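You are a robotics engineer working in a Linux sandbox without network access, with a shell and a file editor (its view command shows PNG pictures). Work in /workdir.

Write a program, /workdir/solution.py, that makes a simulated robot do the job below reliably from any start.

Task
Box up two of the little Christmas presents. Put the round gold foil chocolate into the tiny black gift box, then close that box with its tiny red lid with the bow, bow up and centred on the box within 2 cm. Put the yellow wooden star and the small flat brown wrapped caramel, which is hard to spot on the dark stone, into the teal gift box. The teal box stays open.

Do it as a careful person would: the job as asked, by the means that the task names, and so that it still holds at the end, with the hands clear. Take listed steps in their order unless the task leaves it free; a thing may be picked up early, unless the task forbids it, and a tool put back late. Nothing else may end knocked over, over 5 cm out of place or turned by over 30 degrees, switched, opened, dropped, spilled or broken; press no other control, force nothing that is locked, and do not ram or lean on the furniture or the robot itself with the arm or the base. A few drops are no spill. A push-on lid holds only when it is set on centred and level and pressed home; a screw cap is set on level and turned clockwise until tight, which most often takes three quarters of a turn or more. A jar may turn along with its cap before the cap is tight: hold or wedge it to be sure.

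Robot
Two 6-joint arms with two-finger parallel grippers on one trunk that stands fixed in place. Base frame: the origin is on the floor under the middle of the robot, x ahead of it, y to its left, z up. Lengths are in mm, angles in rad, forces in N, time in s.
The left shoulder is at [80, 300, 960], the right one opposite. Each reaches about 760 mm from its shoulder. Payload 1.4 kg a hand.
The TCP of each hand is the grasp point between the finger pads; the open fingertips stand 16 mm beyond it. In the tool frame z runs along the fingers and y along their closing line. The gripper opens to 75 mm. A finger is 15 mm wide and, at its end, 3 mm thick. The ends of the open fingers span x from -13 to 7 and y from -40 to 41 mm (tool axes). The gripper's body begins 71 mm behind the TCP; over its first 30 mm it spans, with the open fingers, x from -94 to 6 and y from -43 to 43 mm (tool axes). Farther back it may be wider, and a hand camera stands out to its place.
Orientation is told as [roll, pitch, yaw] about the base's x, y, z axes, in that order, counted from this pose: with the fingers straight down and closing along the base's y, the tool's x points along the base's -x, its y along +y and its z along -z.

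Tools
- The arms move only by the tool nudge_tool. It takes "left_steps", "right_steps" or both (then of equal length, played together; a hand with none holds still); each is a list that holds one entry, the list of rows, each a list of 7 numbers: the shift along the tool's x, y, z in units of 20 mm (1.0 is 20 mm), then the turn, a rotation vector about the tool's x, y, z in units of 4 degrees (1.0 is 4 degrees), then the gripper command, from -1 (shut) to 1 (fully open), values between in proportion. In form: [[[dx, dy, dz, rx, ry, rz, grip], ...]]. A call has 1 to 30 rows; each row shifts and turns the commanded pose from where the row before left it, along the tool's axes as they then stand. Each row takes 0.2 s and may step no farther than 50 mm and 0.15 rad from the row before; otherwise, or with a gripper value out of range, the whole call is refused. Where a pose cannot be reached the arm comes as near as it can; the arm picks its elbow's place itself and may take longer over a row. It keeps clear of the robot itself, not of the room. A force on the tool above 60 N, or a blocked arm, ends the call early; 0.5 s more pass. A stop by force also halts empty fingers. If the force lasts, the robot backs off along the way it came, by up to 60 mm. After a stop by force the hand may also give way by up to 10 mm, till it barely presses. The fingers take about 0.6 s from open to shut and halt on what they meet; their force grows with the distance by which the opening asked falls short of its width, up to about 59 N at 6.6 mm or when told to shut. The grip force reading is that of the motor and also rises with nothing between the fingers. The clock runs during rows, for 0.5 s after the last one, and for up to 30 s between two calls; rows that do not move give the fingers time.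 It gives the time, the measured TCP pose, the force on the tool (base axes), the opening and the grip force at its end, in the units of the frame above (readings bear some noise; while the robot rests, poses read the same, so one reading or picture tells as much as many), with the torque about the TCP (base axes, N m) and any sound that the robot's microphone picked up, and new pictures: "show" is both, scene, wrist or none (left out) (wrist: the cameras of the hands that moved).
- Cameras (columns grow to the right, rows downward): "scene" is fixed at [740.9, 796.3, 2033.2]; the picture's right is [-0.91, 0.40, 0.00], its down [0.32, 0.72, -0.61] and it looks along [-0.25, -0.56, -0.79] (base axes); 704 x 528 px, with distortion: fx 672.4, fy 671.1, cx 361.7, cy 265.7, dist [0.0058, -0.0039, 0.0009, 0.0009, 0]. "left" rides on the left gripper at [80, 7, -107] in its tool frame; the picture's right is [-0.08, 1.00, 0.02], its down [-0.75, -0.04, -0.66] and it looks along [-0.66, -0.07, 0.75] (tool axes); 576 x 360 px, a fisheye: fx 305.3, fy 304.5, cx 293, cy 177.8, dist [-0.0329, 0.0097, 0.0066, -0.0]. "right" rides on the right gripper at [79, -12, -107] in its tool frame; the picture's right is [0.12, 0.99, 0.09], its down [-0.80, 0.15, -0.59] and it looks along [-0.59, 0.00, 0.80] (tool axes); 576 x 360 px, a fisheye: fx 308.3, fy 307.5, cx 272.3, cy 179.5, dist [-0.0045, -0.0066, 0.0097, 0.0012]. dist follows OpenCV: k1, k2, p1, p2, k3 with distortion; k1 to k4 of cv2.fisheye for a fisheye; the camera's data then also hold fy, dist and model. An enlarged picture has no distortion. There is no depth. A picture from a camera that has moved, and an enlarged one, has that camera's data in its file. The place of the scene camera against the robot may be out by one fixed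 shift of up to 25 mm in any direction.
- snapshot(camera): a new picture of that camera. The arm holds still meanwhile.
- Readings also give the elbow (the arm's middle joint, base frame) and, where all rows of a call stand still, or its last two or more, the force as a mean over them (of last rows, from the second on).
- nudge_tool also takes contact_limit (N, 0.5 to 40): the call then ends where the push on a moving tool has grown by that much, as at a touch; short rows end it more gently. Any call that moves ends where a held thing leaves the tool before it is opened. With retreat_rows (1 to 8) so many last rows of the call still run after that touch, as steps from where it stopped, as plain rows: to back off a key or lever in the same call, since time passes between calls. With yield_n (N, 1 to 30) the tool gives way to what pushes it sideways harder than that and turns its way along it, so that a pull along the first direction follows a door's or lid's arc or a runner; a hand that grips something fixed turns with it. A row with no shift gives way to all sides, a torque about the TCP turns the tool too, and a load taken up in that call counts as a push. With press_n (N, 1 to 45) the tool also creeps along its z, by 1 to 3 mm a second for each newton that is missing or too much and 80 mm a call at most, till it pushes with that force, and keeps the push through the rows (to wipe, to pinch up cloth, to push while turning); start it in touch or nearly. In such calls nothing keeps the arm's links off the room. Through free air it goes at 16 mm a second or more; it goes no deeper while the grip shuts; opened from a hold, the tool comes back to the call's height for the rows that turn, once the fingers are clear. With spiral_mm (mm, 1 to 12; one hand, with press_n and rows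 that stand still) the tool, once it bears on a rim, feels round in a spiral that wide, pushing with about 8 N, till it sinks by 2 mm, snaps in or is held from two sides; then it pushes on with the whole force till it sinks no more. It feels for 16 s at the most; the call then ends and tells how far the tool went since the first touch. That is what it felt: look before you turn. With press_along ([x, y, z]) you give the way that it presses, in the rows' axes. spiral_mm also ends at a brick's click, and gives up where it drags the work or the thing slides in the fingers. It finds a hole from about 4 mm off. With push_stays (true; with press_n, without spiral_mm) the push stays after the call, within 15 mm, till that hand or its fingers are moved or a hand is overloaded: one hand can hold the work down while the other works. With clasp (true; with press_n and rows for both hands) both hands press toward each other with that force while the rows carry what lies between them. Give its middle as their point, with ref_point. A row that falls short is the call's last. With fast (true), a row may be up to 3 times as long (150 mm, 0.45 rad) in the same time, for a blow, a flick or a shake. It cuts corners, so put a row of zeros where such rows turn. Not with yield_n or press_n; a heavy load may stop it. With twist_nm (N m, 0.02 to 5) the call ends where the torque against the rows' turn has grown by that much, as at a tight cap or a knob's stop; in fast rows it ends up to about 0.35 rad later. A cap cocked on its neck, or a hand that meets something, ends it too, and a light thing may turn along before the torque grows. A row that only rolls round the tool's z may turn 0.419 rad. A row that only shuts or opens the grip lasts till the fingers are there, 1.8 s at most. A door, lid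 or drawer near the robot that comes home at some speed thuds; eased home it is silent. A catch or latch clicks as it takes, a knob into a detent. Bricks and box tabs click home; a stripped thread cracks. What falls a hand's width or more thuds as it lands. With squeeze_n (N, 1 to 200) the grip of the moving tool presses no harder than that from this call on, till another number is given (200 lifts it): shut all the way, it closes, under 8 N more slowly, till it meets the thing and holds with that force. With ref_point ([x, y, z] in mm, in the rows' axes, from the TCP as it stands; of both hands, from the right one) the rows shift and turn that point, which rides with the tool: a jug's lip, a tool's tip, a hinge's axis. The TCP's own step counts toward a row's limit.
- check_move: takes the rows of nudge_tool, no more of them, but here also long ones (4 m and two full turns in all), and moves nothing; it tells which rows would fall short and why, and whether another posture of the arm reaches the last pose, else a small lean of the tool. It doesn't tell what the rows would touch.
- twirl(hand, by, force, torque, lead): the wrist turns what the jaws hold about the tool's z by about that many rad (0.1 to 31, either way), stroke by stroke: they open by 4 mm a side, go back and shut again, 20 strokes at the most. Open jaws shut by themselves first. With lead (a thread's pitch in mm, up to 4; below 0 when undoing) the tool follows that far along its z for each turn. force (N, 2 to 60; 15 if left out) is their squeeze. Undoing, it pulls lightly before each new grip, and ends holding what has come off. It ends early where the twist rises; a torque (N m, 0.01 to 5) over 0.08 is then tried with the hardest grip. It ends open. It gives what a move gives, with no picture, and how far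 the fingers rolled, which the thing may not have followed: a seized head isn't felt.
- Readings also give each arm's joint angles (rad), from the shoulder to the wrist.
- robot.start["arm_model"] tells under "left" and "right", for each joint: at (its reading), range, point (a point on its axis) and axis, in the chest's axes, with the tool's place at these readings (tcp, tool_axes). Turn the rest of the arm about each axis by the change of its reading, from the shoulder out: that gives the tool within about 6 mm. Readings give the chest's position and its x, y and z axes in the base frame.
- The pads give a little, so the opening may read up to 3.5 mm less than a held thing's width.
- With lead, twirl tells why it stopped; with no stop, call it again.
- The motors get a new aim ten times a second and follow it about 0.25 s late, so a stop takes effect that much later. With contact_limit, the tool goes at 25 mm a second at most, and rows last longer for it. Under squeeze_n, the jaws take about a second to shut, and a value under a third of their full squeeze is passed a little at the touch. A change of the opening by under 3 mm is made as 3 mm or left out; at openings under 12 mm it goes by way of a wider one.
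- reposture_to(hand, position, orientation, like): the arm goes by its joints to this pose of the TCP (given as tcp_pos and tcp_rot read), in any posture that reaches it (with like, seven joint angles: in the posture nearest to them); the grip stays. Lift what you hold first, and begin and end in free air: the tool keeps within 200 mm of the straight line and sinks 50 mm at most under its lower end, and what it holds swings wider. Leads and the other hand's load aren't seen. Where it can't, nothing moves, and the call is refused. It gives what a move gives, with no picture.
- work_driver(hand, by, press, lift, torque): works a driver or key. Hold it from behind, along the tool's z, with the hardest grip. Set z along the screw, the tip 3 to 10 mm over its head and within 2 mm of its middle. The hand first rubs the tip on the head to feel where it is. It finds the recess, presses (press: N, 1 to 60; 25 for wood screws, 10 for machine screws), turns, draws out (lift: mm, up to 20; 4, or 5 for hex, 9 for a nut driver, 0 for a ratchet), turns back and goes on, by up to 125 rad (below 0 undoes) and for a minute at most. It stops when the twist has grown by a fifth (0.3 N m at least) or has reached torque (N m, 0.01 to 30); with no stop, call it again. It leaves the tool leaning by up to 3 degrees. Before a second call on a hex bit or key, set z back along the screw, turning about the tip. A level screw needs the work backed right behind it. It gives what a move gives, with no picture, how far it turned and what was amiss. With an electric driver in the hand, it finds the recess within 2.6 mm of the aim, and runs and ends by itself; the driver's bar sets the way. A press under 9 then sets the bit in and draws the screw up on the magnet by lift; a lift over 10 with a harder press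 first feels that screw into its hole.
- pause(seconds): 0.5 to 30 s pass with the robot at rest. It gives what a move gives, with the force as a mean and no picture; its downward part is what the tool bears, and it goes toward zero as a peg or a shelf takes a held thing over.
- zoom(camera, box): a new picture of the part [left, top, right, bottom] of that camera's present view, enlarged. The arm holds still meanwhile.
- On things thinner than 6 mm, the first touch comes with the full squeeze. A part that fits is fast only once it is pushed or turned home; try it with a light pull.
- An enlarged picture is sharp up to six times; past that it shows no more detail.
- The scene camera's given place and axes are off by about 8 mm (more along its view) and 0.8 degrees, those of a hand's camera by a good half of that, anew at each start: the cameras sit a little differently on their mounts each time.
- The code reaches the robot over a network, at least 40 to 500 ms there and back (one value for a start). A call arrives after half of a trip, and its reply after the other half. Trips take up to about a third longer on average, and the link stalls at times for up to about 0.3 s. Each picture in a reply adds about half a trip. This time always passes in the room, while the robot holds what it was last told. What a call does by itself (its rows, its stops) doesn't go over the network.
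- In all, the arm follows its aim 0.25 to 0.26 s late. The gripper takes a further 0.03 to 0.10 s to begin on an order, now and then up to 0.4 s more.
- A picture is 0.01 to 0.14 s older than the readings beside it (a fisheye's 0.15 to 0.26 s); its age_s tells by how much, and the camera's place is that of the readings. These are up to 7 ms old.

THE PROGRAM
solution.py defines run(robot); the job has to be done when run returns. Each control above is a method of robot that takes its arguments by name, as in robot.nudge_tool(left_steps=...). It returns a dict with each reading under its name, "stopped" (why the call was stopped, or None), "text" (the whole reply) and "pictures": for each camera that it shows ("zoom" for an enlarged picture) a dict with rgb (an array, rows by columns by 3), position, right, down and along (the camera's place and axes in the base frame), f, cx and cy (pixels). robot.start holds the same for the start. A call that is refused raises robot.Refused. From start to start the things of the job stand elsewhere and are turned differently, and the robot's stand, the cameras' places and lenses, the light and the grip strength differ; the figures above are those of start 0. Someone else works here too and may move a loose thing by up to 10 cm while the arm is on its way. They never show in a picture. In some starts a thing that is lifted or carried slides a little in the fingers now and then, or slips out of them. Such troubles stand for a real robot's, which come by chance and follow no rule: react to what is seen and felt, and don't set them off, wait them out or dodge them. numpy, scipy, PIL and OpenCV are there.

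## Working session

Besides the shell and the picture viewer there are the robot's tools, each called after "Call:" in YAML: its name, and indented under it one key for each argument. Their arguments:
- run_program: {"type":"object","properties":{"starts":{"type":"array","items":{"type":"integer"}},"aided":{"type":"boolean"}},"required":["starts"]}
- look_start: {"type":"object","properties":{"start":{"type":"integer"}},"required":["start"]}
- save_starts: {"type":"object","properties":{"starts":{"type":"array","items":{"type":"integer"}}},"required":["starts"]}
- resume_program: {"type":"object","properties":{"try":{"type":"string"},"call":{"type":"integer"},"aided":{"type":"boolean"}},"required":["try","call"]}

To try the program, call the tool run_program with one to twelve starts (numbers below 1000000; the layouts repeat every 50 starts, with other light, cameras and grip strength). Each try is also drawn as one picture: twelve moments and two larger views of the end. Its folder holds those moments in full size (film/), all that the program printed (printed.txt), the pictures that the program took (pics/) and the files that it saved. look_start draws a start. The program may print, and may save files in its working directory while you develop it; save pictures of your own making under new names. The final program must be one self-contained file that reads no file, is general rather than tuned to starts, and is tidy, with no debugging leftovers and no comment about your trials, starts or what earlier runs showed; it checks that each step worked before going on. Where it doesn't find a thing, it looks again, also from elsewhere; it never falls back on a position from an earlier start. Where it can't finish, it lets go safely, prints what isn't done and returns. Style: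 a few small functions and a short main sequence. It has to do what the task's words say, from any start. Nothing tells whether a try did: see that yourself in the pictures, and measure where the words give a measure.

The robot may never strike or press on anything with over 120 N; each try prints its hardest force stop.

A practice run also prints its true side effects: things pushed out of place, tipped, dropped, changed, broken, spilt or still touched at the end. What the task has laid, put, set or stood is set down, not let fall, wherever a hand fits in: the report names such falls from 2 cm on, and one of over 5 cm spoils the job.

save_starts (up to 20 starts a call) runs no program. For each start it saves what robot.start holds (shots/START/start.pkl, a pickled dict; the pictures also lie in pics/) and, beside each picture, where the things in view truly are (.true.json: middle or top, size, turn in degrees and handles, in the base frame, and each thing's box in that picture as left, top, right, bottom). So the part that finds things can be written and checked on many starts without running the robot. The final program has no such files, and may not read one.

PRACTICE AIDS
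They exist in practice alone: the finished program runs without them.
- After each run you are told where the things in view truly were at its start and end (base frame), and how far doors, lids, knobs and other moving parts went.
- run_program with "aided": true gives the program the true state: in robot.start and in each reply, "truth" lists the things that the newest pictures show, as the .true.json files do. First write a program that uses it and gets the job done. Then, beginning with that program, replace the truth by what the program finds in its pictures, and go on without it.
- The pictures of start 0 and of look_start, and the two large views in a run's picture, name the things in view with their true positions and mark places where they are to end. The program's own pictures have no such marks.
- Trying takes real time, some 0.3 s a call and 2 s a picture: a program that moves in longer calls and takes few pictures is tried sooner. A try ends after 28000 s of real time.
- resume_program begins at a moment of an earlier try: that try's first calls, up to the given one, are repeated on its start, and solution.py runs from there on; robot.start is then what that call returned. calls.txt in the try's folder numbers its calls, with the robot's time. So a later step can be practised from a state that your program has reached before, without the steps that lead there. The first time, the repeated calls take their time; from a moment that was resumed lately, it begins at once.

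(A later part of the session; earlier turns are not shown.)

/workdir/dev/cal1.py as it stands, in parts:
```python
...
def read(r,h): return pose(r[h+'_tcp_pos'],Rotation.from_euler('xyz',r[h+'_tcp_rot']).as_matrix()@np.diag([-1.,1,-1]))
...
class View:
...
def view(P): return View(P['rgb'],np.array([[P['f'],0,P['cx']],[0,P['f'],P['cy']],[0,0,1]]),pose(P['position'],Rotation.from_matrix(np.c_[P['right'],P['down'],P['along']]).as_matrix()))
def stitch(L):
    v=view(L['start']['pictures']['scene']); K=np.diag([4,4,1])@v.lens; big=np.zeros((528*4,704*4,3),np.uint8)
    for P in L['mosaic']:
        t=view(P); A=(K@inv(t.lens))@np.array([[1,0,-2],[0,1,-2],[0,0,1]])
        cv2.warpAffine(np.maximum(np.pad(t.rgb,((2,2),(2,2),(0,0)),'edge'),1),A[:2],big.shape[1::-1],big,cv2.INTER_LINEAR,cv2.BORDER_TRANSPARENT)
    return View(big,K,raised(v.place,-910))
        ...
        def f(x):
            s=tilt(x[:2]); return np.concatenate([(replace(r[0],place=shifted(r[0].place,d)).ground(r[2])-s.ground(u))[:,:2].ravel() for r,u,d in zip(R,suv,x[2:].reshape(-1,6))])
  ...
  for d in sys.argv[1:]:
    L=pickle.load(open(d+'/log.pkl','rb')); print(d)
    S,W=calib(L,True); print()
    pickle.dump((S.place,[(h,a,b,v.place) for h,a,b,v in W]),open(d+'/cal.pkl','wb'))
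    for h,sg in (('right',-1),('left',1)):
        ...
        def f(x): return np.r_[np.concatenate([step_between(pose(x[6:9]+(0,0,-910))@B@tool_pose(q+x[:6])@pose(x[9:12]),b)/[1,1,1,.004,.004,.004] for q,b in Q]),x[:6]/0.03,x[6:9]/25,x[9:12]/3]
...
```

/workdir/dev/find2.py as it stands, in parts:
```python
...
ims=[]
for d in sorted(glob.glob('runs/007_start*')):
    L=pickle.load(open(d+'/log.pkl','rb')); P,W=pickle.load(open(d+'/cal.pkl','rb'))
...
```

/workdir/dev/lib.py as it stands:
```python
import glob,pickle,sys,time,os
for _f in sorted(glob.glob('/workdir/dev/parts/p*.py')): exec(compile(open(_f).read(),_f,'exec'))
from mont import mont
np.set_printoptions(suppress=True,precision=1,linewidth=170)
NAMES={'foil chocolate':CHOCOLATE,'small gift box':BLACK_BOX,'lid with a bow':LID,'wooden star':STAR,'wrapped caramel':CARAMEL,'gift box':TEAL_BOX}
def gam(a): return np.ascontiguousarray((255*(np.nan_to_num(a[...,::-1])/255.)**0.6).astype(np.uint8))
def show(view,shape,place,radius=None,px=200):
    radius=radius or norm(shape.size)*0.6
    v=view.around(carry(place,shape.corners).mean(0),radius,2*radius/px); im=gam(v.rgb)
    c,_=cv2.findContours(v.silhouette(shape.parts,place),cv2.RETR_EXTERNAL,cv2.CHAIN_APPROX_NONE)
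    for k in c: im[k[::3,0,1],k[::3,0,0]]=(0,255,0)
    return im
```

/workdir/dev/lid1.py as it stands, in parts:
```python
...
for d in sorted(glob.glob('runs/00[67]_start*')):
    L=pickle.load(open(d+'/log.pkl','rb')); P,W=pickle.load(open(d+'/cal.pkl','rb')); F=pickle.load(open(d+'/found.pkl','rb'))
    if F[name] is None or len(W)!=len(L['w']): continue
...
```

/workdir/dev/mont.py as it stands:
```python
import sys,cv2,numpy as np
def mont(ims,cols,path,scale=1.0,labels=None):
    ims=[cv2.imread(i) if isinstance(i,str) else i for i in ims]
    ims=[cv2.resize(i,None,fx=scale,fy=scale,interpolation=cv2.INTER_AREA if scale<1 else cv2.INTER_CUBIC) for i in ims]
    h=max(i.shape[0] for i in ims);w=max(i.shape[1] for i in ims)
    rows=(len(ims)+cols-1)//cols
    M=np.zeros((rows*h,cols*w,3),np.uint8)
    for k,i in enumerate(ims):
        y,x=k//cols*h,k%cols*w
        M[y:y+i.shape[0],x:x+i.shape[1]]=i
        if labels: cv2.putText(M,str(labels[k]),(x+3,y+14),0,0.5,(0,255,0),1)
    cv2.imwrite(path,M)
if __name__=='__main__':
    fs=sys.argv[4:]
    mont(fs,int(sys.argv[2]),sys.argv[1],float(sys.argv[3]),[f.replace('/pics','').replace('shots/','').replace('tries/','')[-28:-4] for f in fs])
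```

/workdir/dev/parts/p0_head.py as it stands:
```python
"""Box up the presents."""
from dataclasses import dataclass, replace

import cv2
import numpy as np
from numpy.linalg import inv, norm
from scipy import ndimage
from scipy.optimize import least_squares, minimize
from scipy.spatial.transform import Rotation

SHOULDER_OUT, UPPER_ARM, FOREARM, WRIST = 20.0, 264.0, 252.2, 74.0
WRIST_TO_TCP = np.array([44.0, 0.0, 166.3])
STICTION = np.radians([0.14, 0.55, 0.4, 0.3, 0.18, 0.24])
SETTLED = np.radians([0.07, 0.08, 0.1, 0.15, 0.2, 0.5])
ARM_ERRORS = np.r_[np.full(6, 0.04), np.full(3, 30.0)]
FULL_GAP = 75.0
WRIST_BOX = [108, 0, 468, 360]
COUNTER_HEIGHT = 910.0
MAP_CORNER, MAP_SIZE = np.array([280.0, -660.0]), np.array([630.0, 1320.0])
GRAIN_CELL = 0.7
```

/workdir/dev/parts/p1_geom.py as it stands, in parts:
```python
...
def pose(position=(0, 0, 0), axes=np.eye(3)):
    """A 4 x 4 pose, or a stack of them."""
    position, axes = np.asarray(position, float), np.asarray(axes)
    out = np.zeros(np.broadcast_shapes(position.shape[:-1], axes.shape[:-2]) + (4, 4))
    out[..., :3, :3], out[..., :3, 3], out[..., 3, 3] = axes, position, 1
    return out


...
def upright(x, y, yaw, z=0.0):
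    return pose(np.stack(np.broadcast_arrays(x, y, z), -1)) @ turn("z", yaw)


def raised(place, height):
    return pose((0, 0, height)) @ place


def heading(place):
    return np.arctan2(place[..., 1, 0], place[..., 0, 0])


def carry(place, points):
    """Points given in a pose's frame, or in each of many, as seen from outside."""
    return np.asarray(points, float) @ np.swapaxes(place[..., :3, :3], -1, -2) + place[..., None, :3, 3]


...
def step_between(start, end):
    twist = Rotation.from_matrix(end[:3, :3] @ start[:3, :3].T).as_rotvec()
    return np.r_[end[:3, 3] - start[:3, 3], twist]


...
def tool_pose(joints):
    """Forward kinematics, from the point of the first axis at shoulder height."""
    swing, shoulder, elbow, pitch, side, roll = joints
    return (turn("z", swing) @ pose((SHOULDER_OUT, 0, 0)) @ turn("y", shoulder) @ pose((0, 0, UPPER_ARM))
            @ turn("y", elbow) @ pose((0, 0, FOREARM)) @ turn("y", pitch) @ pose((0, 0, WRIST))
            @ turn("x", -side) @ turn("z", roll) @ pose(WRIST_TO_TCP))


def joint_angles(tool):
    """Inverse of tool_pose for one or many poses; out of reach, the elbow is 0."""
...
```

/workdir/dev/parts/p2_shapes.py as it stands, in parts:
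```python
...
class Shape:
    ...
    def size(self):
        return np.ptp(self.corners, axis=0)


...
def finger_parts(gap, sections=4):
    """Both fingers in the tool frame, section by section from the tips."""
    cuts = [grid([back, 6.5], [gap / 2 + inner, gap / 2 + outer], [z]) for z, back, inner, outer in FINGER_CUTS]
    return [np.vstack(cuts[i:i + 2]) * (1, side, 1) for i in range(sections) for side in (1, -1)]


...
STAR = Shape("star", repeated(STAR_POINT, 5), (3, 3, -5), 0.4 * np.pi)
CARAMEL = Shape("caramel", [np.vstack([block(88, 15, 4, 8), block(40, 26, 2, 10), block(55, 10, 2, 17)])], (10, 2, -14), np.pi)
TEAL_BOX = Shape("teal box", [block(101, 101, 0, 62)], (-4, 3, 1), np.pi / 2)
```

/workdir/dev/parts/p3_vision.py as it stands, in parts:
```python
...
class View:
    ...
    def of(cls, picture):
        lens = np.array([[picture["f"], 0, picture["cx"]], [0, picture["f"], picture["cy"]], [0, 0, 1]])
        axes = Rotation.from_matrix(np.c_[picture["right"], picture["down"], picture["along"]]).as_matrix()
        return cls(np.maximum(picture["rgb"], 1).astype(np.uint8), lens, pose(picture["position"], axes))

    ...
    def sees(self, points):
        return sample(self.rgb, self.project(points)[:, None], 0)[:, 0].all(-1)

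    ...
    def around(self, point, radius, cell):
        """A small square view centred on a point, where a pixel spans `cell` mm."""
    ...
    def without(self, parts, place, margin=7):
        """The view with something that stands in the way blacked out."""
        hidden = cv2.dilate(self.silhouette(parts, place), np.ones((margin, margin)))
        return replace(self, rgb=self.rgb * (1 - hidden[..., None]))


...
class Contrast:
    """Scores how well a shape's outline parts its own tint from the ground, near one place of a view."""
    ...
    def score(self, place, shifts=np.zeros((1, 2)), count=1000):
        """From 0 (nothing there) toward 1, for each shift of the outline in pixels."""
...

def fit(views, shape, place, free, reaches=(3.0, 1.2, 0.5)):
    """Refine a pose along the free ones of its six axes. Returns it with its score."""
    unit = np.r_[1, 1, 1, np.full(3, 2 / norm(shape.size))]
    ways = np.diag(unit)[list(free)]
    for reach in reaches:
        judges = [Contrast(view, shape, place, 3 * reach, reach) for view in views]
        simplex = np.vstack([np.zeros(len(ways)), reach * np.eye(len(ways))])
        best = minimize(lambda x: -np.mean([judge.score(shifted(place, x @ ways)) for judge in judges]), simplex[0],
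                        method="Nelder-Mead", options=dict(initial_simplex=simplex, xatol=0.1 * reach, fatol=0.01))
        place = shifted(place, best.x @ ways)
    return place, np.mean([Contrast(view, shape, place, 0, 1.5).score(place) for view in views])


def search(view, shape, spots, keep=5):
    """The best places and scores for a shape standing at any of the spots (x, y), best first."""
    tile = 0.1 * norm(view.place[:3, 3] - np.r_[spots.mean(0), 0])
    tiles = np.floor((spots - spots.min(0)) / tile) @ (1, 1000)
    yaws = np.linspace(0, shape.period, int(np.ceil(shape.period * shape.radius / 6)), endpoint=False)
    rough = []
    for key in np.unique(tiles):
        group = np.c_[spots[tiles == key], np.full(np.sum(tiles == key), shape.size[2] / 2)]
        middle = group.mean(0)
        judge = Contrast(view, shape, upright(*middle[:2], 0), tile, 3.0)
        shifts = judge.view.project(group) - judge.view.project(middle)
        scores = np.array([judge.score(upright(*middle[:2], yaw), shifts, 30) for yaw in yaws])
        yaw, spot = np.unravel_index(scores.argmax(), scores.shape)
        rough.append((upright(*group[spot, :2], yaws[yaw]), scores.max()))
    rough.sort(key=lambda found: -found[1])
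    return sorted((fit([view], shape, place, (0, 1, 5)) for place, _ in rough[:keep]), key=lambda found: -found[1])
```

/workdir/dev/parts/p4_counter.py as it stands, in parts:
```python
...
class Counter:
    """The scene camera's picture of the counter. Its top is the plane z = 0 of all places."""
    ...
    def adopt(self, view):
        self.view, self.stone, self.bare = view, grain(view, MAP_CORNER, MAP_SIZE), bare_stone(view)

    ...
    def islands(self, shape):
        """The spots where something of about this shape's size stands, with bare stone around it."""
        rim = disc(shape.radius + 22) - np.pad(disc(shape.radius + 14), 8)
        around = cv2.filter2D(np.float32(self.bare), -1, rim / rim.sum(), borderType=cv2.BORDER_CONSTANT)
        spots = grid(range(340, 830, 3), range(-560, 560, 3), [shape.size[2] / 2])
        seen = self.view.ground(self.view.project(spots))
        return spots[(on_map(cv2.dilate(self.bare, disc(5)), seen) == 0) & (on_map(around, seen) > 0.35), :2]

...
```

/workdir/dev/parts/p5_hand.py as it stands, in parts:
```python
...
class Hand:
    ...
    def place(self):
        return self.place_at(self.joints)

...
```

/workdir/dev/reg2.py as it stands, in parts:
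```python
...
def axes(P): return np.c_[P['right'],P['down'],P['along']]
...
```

View /workdir/view/a.png

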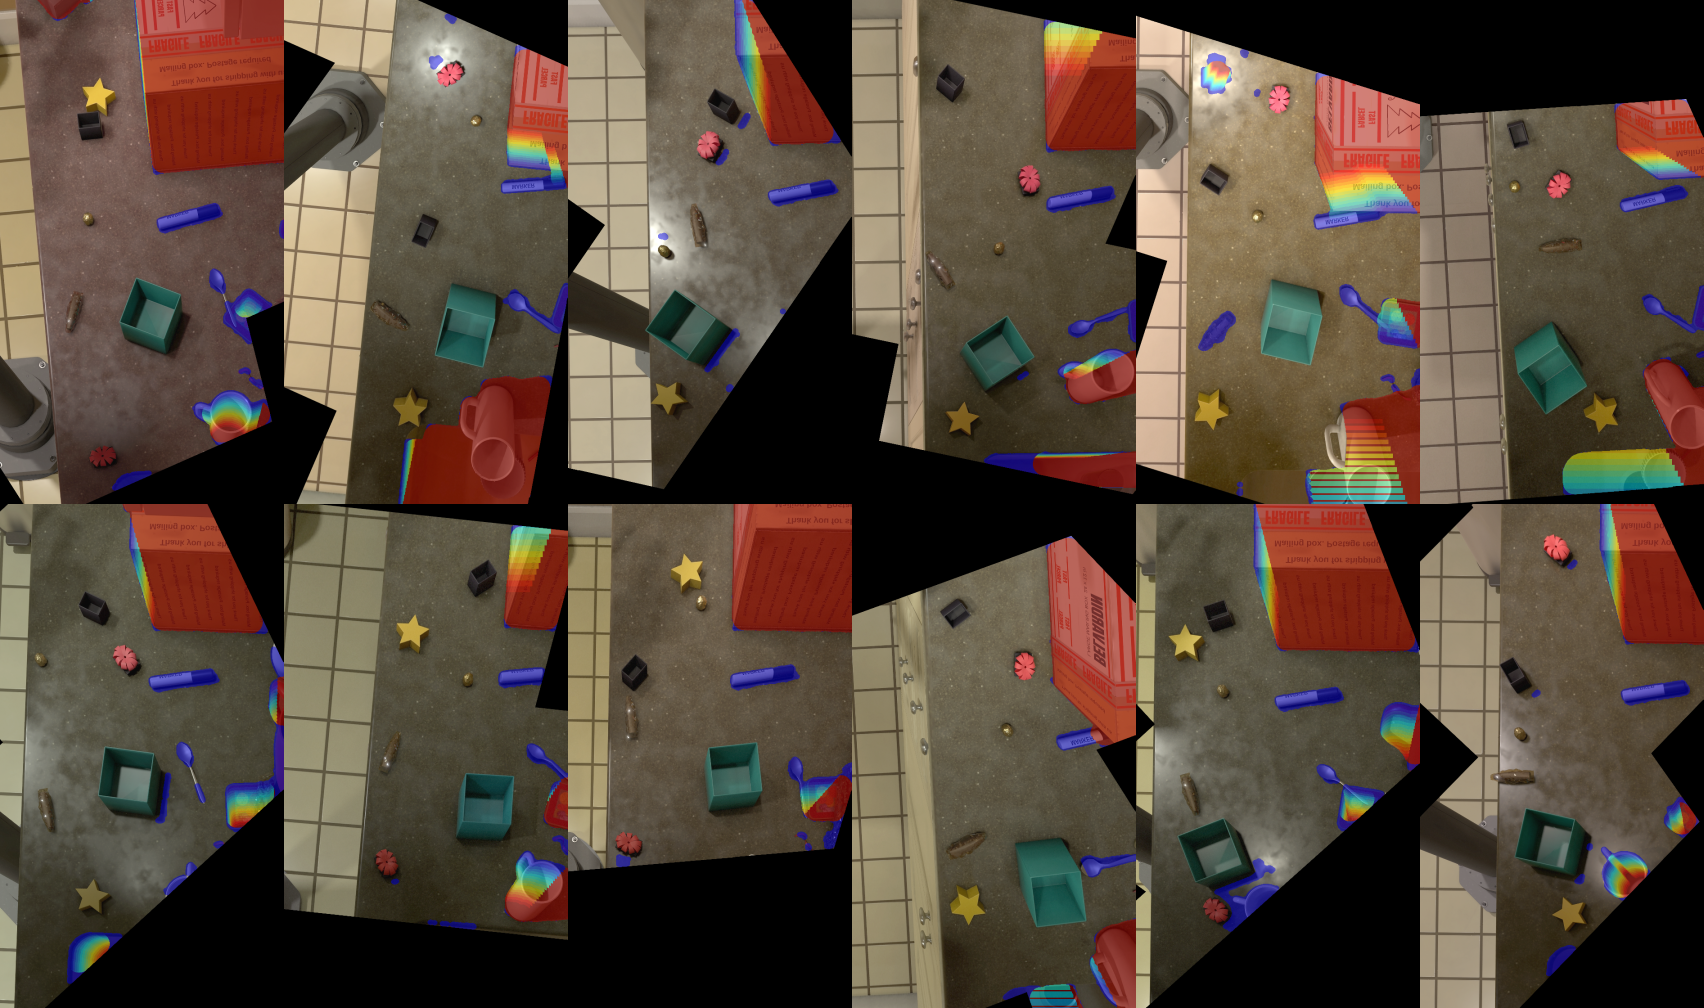

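```bash
cd /workdir && cat > dev/car1.py <<'E'
import sys; sys.path.insert(0,'dev')
import cal1
from lib import *
name='wrapped caramel'; sh=NAMES[name]; ims=[]; ims2=[]
for d in sorted(glob.glob('runs/007_start*')):
    L=pickle.load(open(d+'/log.pkl','rb')); P,W=pickle.load(open(d+'/cal.pkl','rb')); F=pickle.load(open(d+'/found.pkl','rb'))
    s=cal1.stitch(L); S=View(s.rgb,s.lens,P); T={t['name']:t for t in L['start']['truth']}
    p=F[name]
    if p is None:
        o=F['wooden star'][:2,3]-T['wooden star']['centre'][:2] if '12' in d else F['gift box'][:2,3]-T['gift box']['centre'][:2]
        p=upright(*(T[name]['centre'][:2]+o),0)
    ims.append(gam(S.around(p[:3,3]+(0,0,8),55,.55).rgb)); best=None
    for (h,r,s,z),w in zip(L['w'],W):
        v=replace(View.of(z),place=w[3]); k=v.without(finger_parts(75),w[2]).sees(carry(p,sh.corners)).mean()
        if best is None or k>best[0]: best=k,v
    ims2.append(gam(best[1].around(p[:3,3]+(0,0,8),55,.55).rgb)[::-1,::-1])
mont(ims+ims2,6,'view/a.png')
E
python3 dev/car1.py
```

```text
(no output)
```

View /workdir/view/a.png

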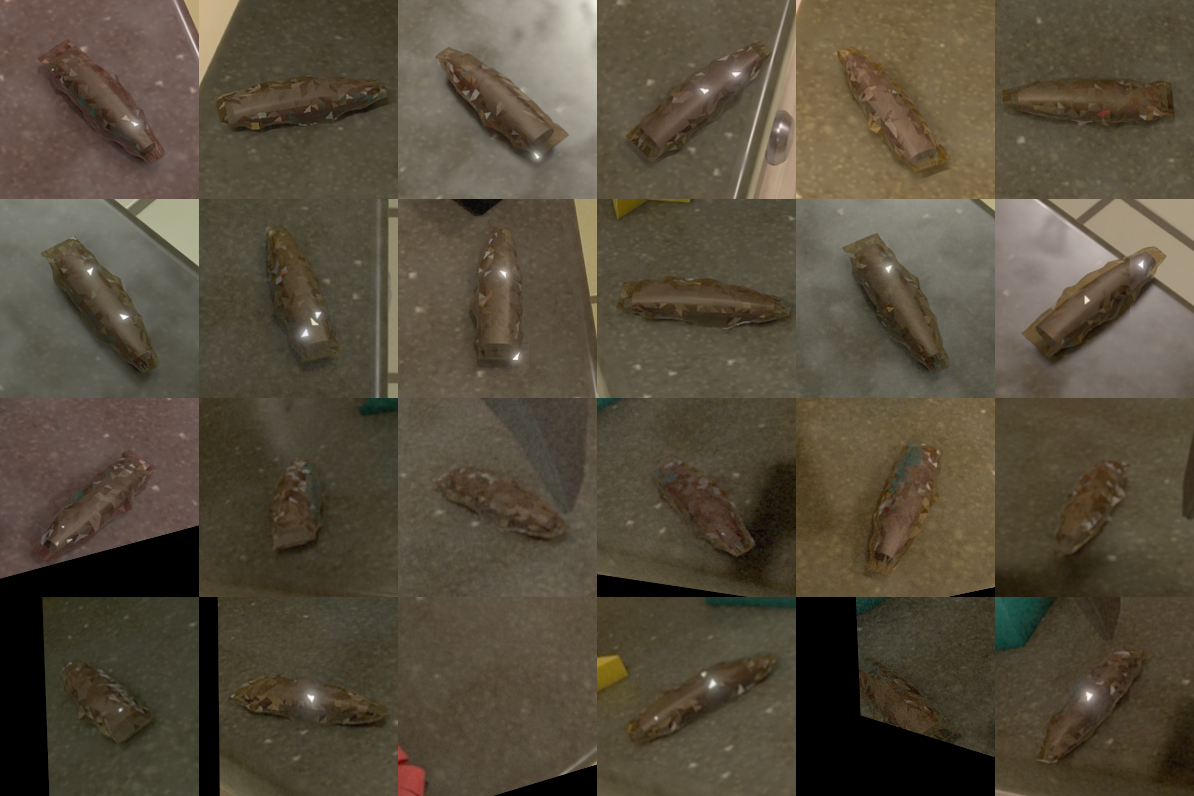

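```bash
cd /workdir && python3 - <<'E'
s=open('/workdir/dev/parts/p3_vision.py').read()
s=s.replace('''def fit(views, shape, place, free, reaches=(3.0, 1.2, 0.5)):
    """Refine a pose along the free ones of its six axes. Returns it with its score."""
    unit = np.r_[1, 1, 1, np.full(3, 2 / norm(shape.size))]
    ways = np.diag(unit)[list(free)]
''','''def fit(views, shape, place, ways=SLIDE_AND_TURN, reaches=(3.0, 1.2, 0.5)):
    """Refine a pose along some ways, each a shift and a rotation vector. Returns it with its score."""
    ways = np.asarray(ways) * np.repeat([1, 2 / norm(shape.size)], 3)
''').replace("fit([view], shape, place, (0, 1, 5))","fit([view], shape, place)")
open('/workdir/dev/parts/p3_vision.py','w').write(s)
s=open('/workdir/dev/parts/p0_head.py').read()
s=s.replace("GRAIN_CELL = 0.7\n","GRAIN_CELL = 0.7\nSLIDE_AND_TURN = np.eye(6)[[0, 1, 5]]\n")
open('/workdir/dev/parts/p0_head.py','w').write(s)
E
cat > dev/car2.py <<'E'
import sys; sys.path.insert(0,'dev')
import cal1
from lib import *
tints=[(10,2,-14),(0,-2,-3),(4,-4,-4),(8,-8,-4),(8,-4,-8),(12,-10,-6)]
print(tints)
for d in sorted(glob.glob('runs/007_start*')):
    L=pickle.load(open(d+'/log.pkl','rb')); P,W=pickle.load(open(d+'/cal.pkl','rb'))
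    s=cal1.stitch(L); C=Counter.__new__(Counter); C.adopt(View(s.rgb,s.lens,P))
    T={t['name']:t for t in L['scene']['truth']}
    o=d[9:]; res={}; view=C.view; N=['gift box','wooden star','lid with a bow','small gift box','foil chocolate']
    for n in N:
        sh=NAMES[n]; spots=C.islands(sh); spots=spots[view.sees(np.insert(spots,2,sh.size[2]/2,1))]
        F=search(view,sh,spots,2); res[sh]=F[0][0]; view=view.without(sh.parts,F[0][0],3)
    a=np.array([T[n]['centre'][:2] for n in N])@[1,1j]; b=np.array([res[NAMES[n]][:2,3] for n in N])@[1,1j]; k,t=np.polyfit(a,b,1)
    sc=[]
    for sh in (TEAL_BOX,STAR):
        ray=C.view.place[:3,3]-carry(res[sh],sh.corners).mean(0)
        z=fit([C.view],sh,res[sh],[*SLIDE_AND_TURN,np.r_[ray/60,0,0,0]],(1.2,.5,.5))[0][2,3]; sc.append(z)
    o+=' true %.1f est %.1f %.1f res %.1f'%((abs(k)-1)*P[2,3]/abs(k),*sc,abs(k*a+t-b).max())
    c=k*(np.array(T['wrapped caramel']['centre'][:2])@[1,1j])+t; c=np.array([c.real,c.imag]); sh=CARAMEL
    spots=C.islands(sh); spots=spots[view.sees(np.insert(spots,2,sh.size[2]/2,1))]
    for tint in tints:
        sh.tint=tint; F=search(view,sh,spots)
        good=[f for f in F if norm(f[0][:2,3]-c)<15]; bad=[f for f in F if norm(f[0][:2,3]-c)>=60]
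        o+=' | %.2f/%.2f %.1f'%(good[0][1] if good else 0,bad[0][1] if bad else 0,norm(good[0][0][:2,3]-c) if good else 0)
    print(o)
E
python3 dev/car2.py
```

```text
[(10, 2, -14), (0, -2, -3), (4, -4, -4), (8, -8, -4), (8, -4, -8), (12, -10, -6)]
start0 true 3.6 est -17.3 -12.1 res 2.3 | 0.64/0.51 4.3 | 0.59/0.59 4.6 | 0.61/0.55 4.3 | 0.64/0.55 4.4 | 0.66/0.55 4.4 | 0.67/0.53 4.5
start1 true 15.7 est 11.3 -20.6 res 2.0 | 0.61/0.41 4.4 | 0.34/0.47 6.9 | 0.44/0.39 3.9 | 0.54/0.42 5.1 | 0.55/0.44 3.9 | 0.57/0.45 4.0
start10 true 15.5 est 8.4 11.6 res 1.4 | 0.73/0.45 2.2 | 0.56/0.59 2.1 | 0.63/0.57 2.1 | 0.67/0.57 2.1 | 0.71/0.57 2.3 | 0.72/0.58 2.1
start11 true 20.2 est 7.0 8.8 res 2.1 | 0.55/0.46 2.4 | 0.43/0.43 4.1 | 0.46/0.33 3.7 | 0.52/0.38 3.9 | 0.53/0.41 4.1 | 0.55/0.42 3.4
start12 true 32.8 est 24.5 -5.8 res 1.8 | 0.00/0.44 0.0 | 0.44/0.36 3.9 | 0.44/0.34 2.6 | 0.58/0.35 6.7 | 0.52/0.44 2.8 | 0.61/0.45 6.8
start2 true 16.2 est 15.7 9.7 res 1.7 | 0.64/0.38 2.8 | 0.54/0.31 2.6 | 0.58/0.31 2.7 | 0.61/0.32 2.8 | 0.63/0.34 2.7 | 0.64/0.34 2.8
start4 true 35.8 est 16.0 30.2 res 2.6 | 0.76/0.55 3.9 | 0.59/0.60 2.0 | 0.66/0.57 4.0 | 0.64/0.58 1.9 | 0.73/0.60 3.7 | 0.73/0.59 4.1
start5 true 10.3 est 7.8 14.7 res 2.9 | 0.53/0.44 5.1 | 0.00/0.45 0.0 | 0.44/0.43 7.1 | 0.49/0.44 7.4 | 0.55/0.44 7.3 | 0.56/0.44 7.4
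start6 true -0.7 est -5.3 -10.8 res 3.1 | 0.44/0.44 5.0 | 0.00/0.46 0.0 | 0.39/0.47 5.1 | 0.42/0.48 4.8 | 0.41/0.42 5.1 | 0.47/0.47 4.8
start7 true 11.2 est 9.3 -2.4 res 2.0 | 0.71/0.47 3.9 | 0.56/0.58 4.8 | 0.59/0.53 4.8 | 0.63/0.51 4.8 | 0.68/0.48 3.7 | 0.69/0.44 3.8
start8 true 16.8 est 1.7 15.8 res 3.0 | 0.73/0.45 4.2 | 0.66/0.67 4.3 | 0.66/0.67 4.4 | 0.69/0.67 4.3 | 0.73/0.67 4.2 | 0.73/0.66 4.2
start9 true 25.4 est -0.6 24.0 res 2.4 | 0.66/0.59 3.2 | 0.62/0.61 5.8 | 0.60/0.57 5.5 | 0.62/0.59 5.6 | 0.59/0.63 5.7 | 0.62/0.60 5.7
```

```bash
cd /workdir && cat > dev/sc1.py <<'E'
import sys; sys.path.insert(0,'dev')
import cal1
from lib import *
ims=[]
for d in ['runs/007_start%d'%i for i in (0,4,9,12,8,11)]:
    L=pickle.load(open(d+'/log.pkl','rb')); P,W=pickle.load(open(d+'/cal.pkl','rb')); F=pickle.load(open(d+'/found.pkl','rb'))
    s=cal1.stitch(L); V=View(s.rgb,s.lens,P)
    for n in ['gift box','wooden star']:
        sh=NAMES[n]; ray=P[:3,3]-carry(F[n],sh.corners).mean(0); ray/=ray[2]
        R=[fit([V],sh,pose(ray*z)@F[n],reaches=(1.2,.5))[0] for z in range(-30,51,10)]
        sc=[Contrast(V,sh,p,0,.5).score(p) for p in R]
        print(d,n,' '.join('%.2f'%v for v in sc)); ims.append(show(V,sh,R[np.argmax(sc)],radius=sh.radius*1.1,px=400))
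mont(ims,4,'view/a.png')
E
python3 dev/sc1.py
```

```text
runs/007_start0 gift box 0.49 0.57 0.54 0.54 0.43 0.33 0.32 0.32 0.31
runs/007_start0 wooden star 0.69 0.73 0.72 0.71 0.71 0.70 0.66 0.61 0.55
runs/007_start4 gift box 0.34 0.35 0.34 0.37 0.45 0.48 0.45 0.33 0.28
runs/007_start4 wooden star 0.45 0.48 0.53 0.60 0.65 0.70 0.71 0.70 0.65
runs/007_start9 gift box 0.39 0.45 0.47 0.49 0.56 0.50 0.36 0.29 0.28
runs/007_start9 wooden star 0.46 0.57 0.64 0.68 0.73 0.77 0.76 0.69 0.58
runs/007_start12 gift box 0.34 0.29 0.33 0.39 0.53 0.61 0.60 0.37 0.27
runs/007_start12 wooden star 0.61 0.63 0.64 0.65 0.59 0.61 0.55 0.63 0.59
runs/007_start8 gift box 0.36 0.38 0.38 0.43 0.39 0.28 0.28 0.26 0.22
runs/007_start8 wooden star 0.55 0.62 0.64 0.70 0.72 0.72 0.68 0.60 0.48
runs/007_start11 gift box 0.37 0.41 0.48 0.54 0.50 0.50 0.34 0.28 0.28
runs/007_start11 wooden star 0.64 0.71 0.75 0.77 0.78 0.77 0.73 0.65 0.49/workdir/dev/sc1.py:12: DeprecationWarning: Conversion of an array with ndim > 0 to a scalar is deprecated, and will error in future. Ensure you extract a single element from your array before performing this operation. (Deprecated NumPy 1.25.)
  print(d,n,' '.join('%.2f'%v for v in sc)); ims.append(show(V,sh,R[np.argmax(sc)],radius=sh.radius*1.1,px=400))
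```

View /workdir/view/a.png

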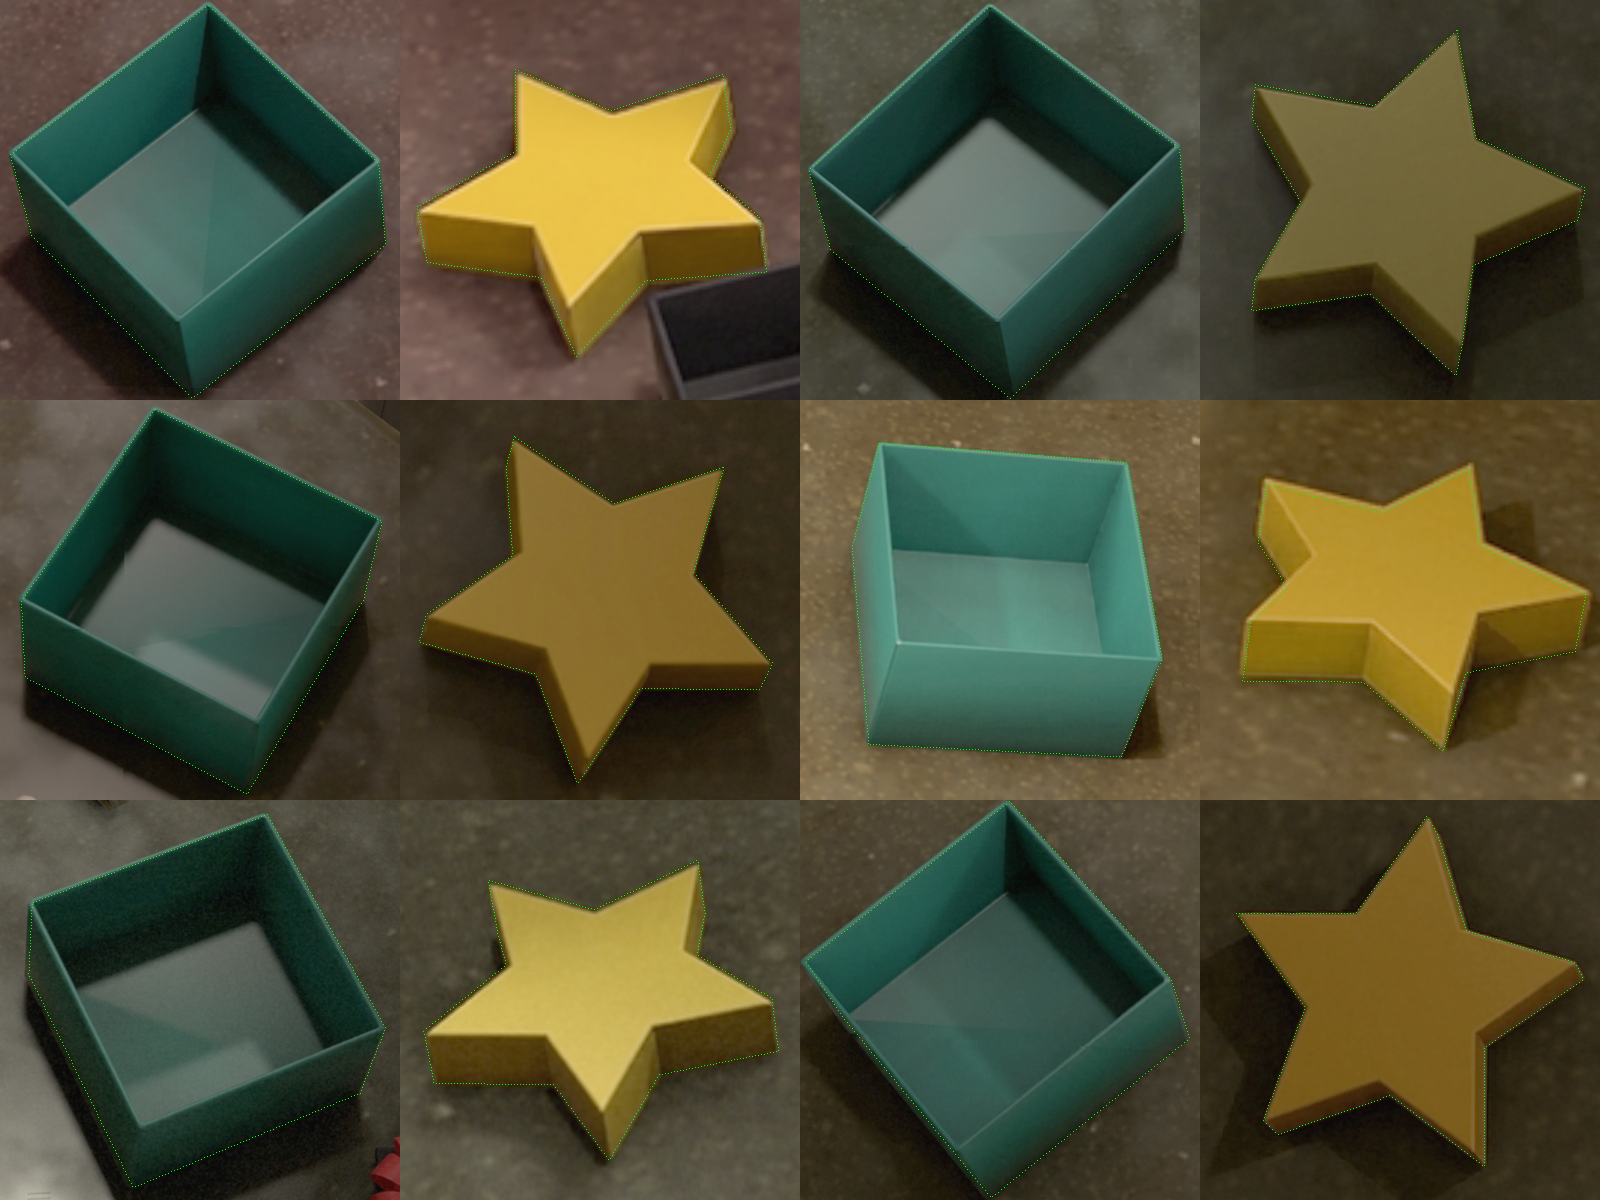

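```bash
cd /workdir && cat > dev/sc2.py <<'E'
import sys; sys.path.insert(0,'dev')
from lib import *
for d in sorted(glob.glob('runs/007_start*')):
    L=pickle.load(open(d+'/log.pkl','rb')); P,W=pickle.load(open(d+'/cal.pkl','rb')); F=pickle.load(open(d+'/found.pkl','rb'))
    T={t['name']:t for t in L['scene']['truth']}
    N=[n for n in ['wooden star','gift box','lid with a bow','small gift box','foil chocolate'] if F[n] is not None]
    best=None
    for i in range(5):
        a=np.array([T[n]['centre'][:2] for n in N])@[1,1j]; b=np.array([F[n][:2,3] for n in N])@[1,1j]; b[0]+=3.6*np.exp(1j*(heading(F[N[0]])+i*0.4*np.pi)); k,t=np.polyfit(a,b,1)
        r=abs(k*a+t-b).max()
        if best is None or r<best[0]: best=r,k
    r,k=best
    def f(x):
        o=[]
        for h,a,b,_ in W:
            sg=1 if h=='left' else -1; B=pose((60,300*sg,50)); q=joint_angles(inv(B)@raised(a,-910)); e=x[5:11] if sg>0 else x[11:17]
            g=upright(x[1],x[2],x[4],x[3])@B@tool_pose(q+e); b=b.copy(); b[:3,3]/=1+x[0]
            o.append(step_between(g,b)*np.repeat([1,200],3))
        return np.r_[np.concatenate(o),x/SP]
    SP=np.r_[.02,30,30,30,.02,[.04]*12]
    o=least_squares(f,np.zeros(17),x_scale=SP)
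    print(d,'true %.2f%% (res %.1f) kin %.2f%%'%((abs(k)-1)*100,r,o.x[0]*100),np.abs(o.fun[:-17]).max().round(1))
E
python3 dev/sc2.py
```

```text
runs/007_start0 true 0.11% (res 0.7) kin 0.07% 2.0
runs/007_start1 true 1.78% (res 1.3) kin 1.78% 2.3
runs/007_start10 true 2.33% (res 1.5) kin 2.96% 2.5
runs/007_start11 true 2.02% (res 1.4) kin 2.86% 1.7
runs/007_start12 true 4.60% (res 0.9) kin 4.75% 1.5
runs/007_start2 true 2.35% (res 1.8) kin 3.38% 2.8
runs/007_start4 true 3.40% (res 2.2) kin 3.28% 1.4
runs/007_start5 true 0.86% (res 1.4) kin 1.63% 1.4
runs/007_start6 true -0.42% (res 1.3) kin -0.50% 1.4
runs/007_start7 true 1.78% (res 1.7) kin 1.28% 3.1
runs/007_start8 true 1.96% (res 1.0) kin 1.51% 1.7
runs/007_start9 true 3.24% (res 1.6) kin 2.15% 1.3
```

```bash
cd /workdir && cat > dev/car3.py <<'E'
import sys; sys.path.insert(0,'dev')
import cal1
from lib import *
ims=[]
for d in sorted(glob.glob('runs/007_start*')):
    L=pickle.load(open(d+'/log.pkl','rb')); P,W=pickle.load(open(d+'/cal.pkl','rb'))
    s=cal1.stitch(L); C=Counter.__new__(Counter); C.adopt(View(s.rgb,s.lens,P))
    res={}; view=C.view; N=['gift box','wooden star','lid with a bow','small gift box','foil chocolate','wrapped caramel']; CARAMEL.tint=(14,-7,-10)
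    for n in N:
        sh=NAMES[n]; spots=C.islands(sh); spots=spots[view.sees(np.insert(spots,2,sh.size[2]/2,1))]
        F=search(view,sh,spots,2 if sh!=CARAMEL else 6); res[sh]=F[0][0]; view=view.without(sh.parts,F[0][0],3)
    for f in (F[0],[f for f in F if norm(f[0][:2,3]-F[0][0][:2,3])>50][0]):
        im=show(C.view,sh,f[0],px=180); cv2.putText(im,'%s %.2f'%(d[14:],f[1]),(2,14),0,.5,(255,255,255)); ims.append(im)
mont(ims,8,'view/a.png')
E
python3 dev/car3.py
```

```text
(no output)
```

View /workdir/view/a.png

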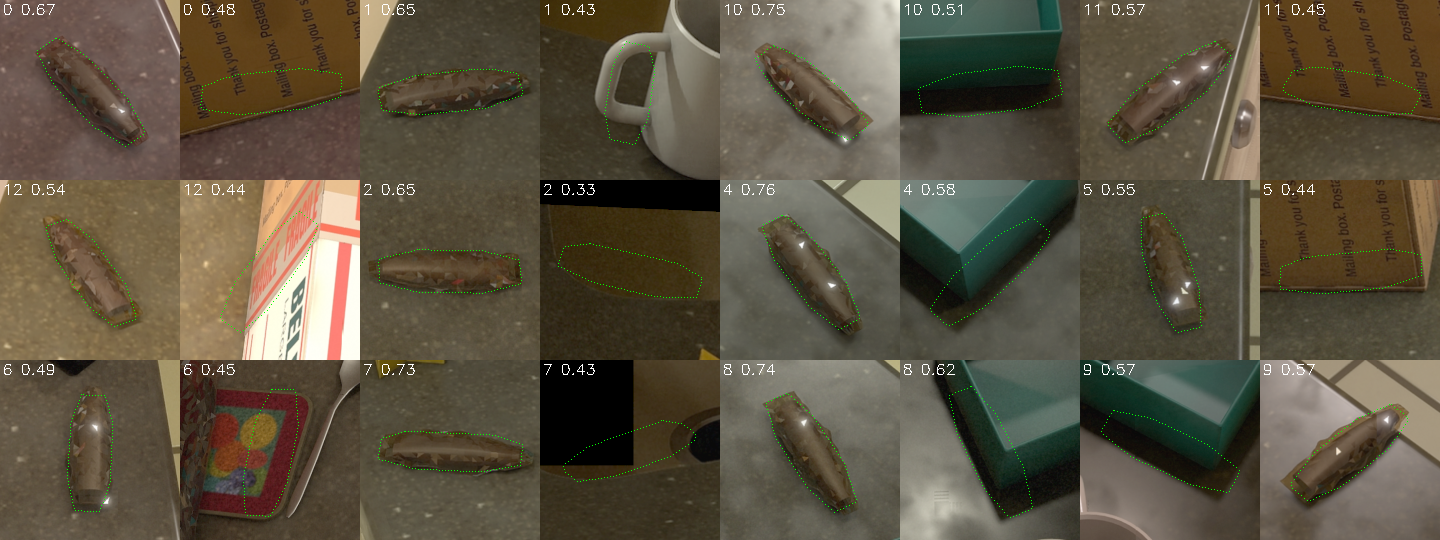

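```bash
cd /workdir && ls dev/parts
sed -n 60,150p dev/parts/p4_counter.py
```

```text
p0_head.py
p1_geom.py
p2_shapes.py
p3_vision.py
p4_counter.py
p5_hand.py


def bare_stone(view):
    """A map of the empty counter: the largest area that no clear edge crosses."""
    plan = replace(view, rgb=cv2.blur(view.rgb, (3, 3))).from_above(MAP_CORNER, MAP_SIZE, 1)
    tone = cv2.GaussianBlur(np.log(cv2.medianBlur(plan, 7) + np.float32(20)), (0, 0), 1)
    slope = cv2.morphologyEx(3 * tone - 2 * tone.mean(2, keepdims=True), cv2.MORPH_GRADIENT, disc(2)).max(2)
    count, edges, stats, _ = cv2.connectedComponentsWithStats(np.uint8(slope > 0.14))
    clear = (ndimage.maximum(slope, edges, range(count)) > 0.28) & (stats[:, cv2.CC_STAT_AREA] > 120)
    count, areas = cv2.connectedComponents(cv2.erode(np.uint8(~clear[edges] & plan.all(2)), disc(5)))
    shares = np.bincount(on_map(areas, grid(range(520, 720, 4), range(-200, 200, 4))), minlength=count + 1)
    return cv2.dilate(np.uint8(areas == 1 + shares[1:].argmax()), disc(5))


class Counter:
    """The scene camera's picture of the counter. Its top is the plane z = 0 of all places."""

    def __init__(self, robot):
        self.robot = robot
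        camera = View.of(robot.start["pictures"]["scene"])
        self.view = View(camera.rgb.repeat(4, 0).repeat(4, 1), np.diag([4, 4, 1]) @ camera.lens,
                         raised(camera.place, -COUNTER_HEIGHT))
        self.photograph()

    def photograph(self):
        """Piece a sharp picture of the working area together from enlarged tiles."""
        rgb = np.zeros_like(self.view.rgb)
        tile = np.array(rgb.shape[1::-1]) // 16
        area = self.view.project(grid(np.arange(360, 830, 10), np.arange(-560, 541, 10), [0]))
        for corner in grid(range(4), range(4)):
            if np.all(area // (4 * tile) == corner, 1).sum() > 15:
                box = np.r_[corner * tile, (corner + 1) * tile].tolist()
                part = View.of(self.robot.zoom(camera="scene", box=box)["pictures"]["zoom"])
                to_whole = self.view.lens @ inv(part.lens) @ [[1, 0, -2], [0, 1, -2], [0, 0, 1]]
                cv2.warpAffine(cv2.copyMakeBorder(part.rgb, 2, 2, 2, 2, cv2.BORDER_REPLICATE), to_whole[:2],
                               rgb.shape[1::-1], rgb, cv2.INTER_LINEAR, cv2.BORDER_TRANSPARENT)
        self.adopt(replace(self.view, rgb=rgb))

    def adopt(self, view):
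        self.view, self.stone, self.bare = view, grain(view, MAP_CORNER, MAP_SIZE), bare_stone(view)

    def register(self, view, lost=False):
        """Like register, with a wider search when the view's place is only a rough guess."""
        tries = [(0, (80, 14, 5)), (0.08, (80, 14, 5)), (-0.08, (80, 14, 5))] if lost else [(0, (16, 5)), (0, (50, 14, 5))]
        found = (register(view.moved([0, 0, 0, 0, 0, yaw]), self.stone, leeways) for yaw, leeways in tries)
        return next(filter(None, found), None)

    def level(self, views):
        """Correct the scene camera's tilt, so that it lays the grain out as the hands' views do."""
        fixes = list(filter(None, (self.register(view, lost=True) for view in views)))
        middle = pose((550, 0, 0))

        def tilted(angles):
            return replace(self.view, place=middle @ turn("x", angles[0]) @ turn("y", angles[1]) @ inv(middle) @ self.view.place)

        def misfit(x):
            return np.concatenate([(view.moved(step).ground(pixels) - tilted(x).ground(self.view.project(points))).ravel()
                                   for (view, points, pixels), step in zip(fixes, x[2:].reshape(-1, 6))] + [5 * x[:2]])
        self.adopt(tilted(least_squares(misfit, np.zeros(2 + 6 * len(fixes)), loss="soft_l1", f_scale=0.15, x_scale="jac").x))

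    def islands(self, shape):
        """The spots where something of about this shape's size stands, with bare stone around it."""
        rim = disc(shape.radius + 22) - np.pad(disc(shape.radius + 14), 8)
        around = cv2.filter2D(np.float32(self.bare), -1, rim / rim.sum(), borderType=cv2.BORDER_CONSTANT)
        spots = grid(range(340, 830, 3), range(-560, 560, 3), [shape.size[2] / 2])
        seen = self.view.ground(self.view.project(spots))
        return spots[(on_map(cv2.dilate(self.bare, disc(5)), seen) == 0) & (on_map(around, seen) > 0.35), :2]

    def clutter(self, places):
        """A map of how high the things that are no part of the job can be, judged by their outlines."""
        view = self.view
        for shape, place in places.items():
            view = view.without([shape.corners], place, 45)
        front = ndimage.minimum_filter1d(np.where(self.bare.any(1), self.bare.argmax(1), MAP_SIZE[0]), 121)
        covered = np.uint8((self.bare == 0) & (np.arange(MAP_SIZE[0]) > front[:, None] + 15))
        unknown = covered * view.from_above(MAP_CORNER, MAP_SIZE, 1).all(2)
        heights = np.float32(18) * cv2.morphologyEx(unknown, cv2.MORPH_OPEN, disc(6))
        column = cv2.morphologyEx(unknown, cv2.MORPH_OPEN, disc(25))
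        for height in range(10, 190, 10):
            spread = view.place[2, 3] / (view.place[2, 3] - height)
            shadow = np.c_[spread * np.eye(2), (1 - spread) * (view.place[:2, 3] - MAP_CORNER)]
            column &= cv2.warpAffine(covered, shadow, covered.shape[::-1], flags=cv2.WARP_INVERSE_MAP, borderValue=1)
            heights[column > 0] = height + 10
        return heights
```

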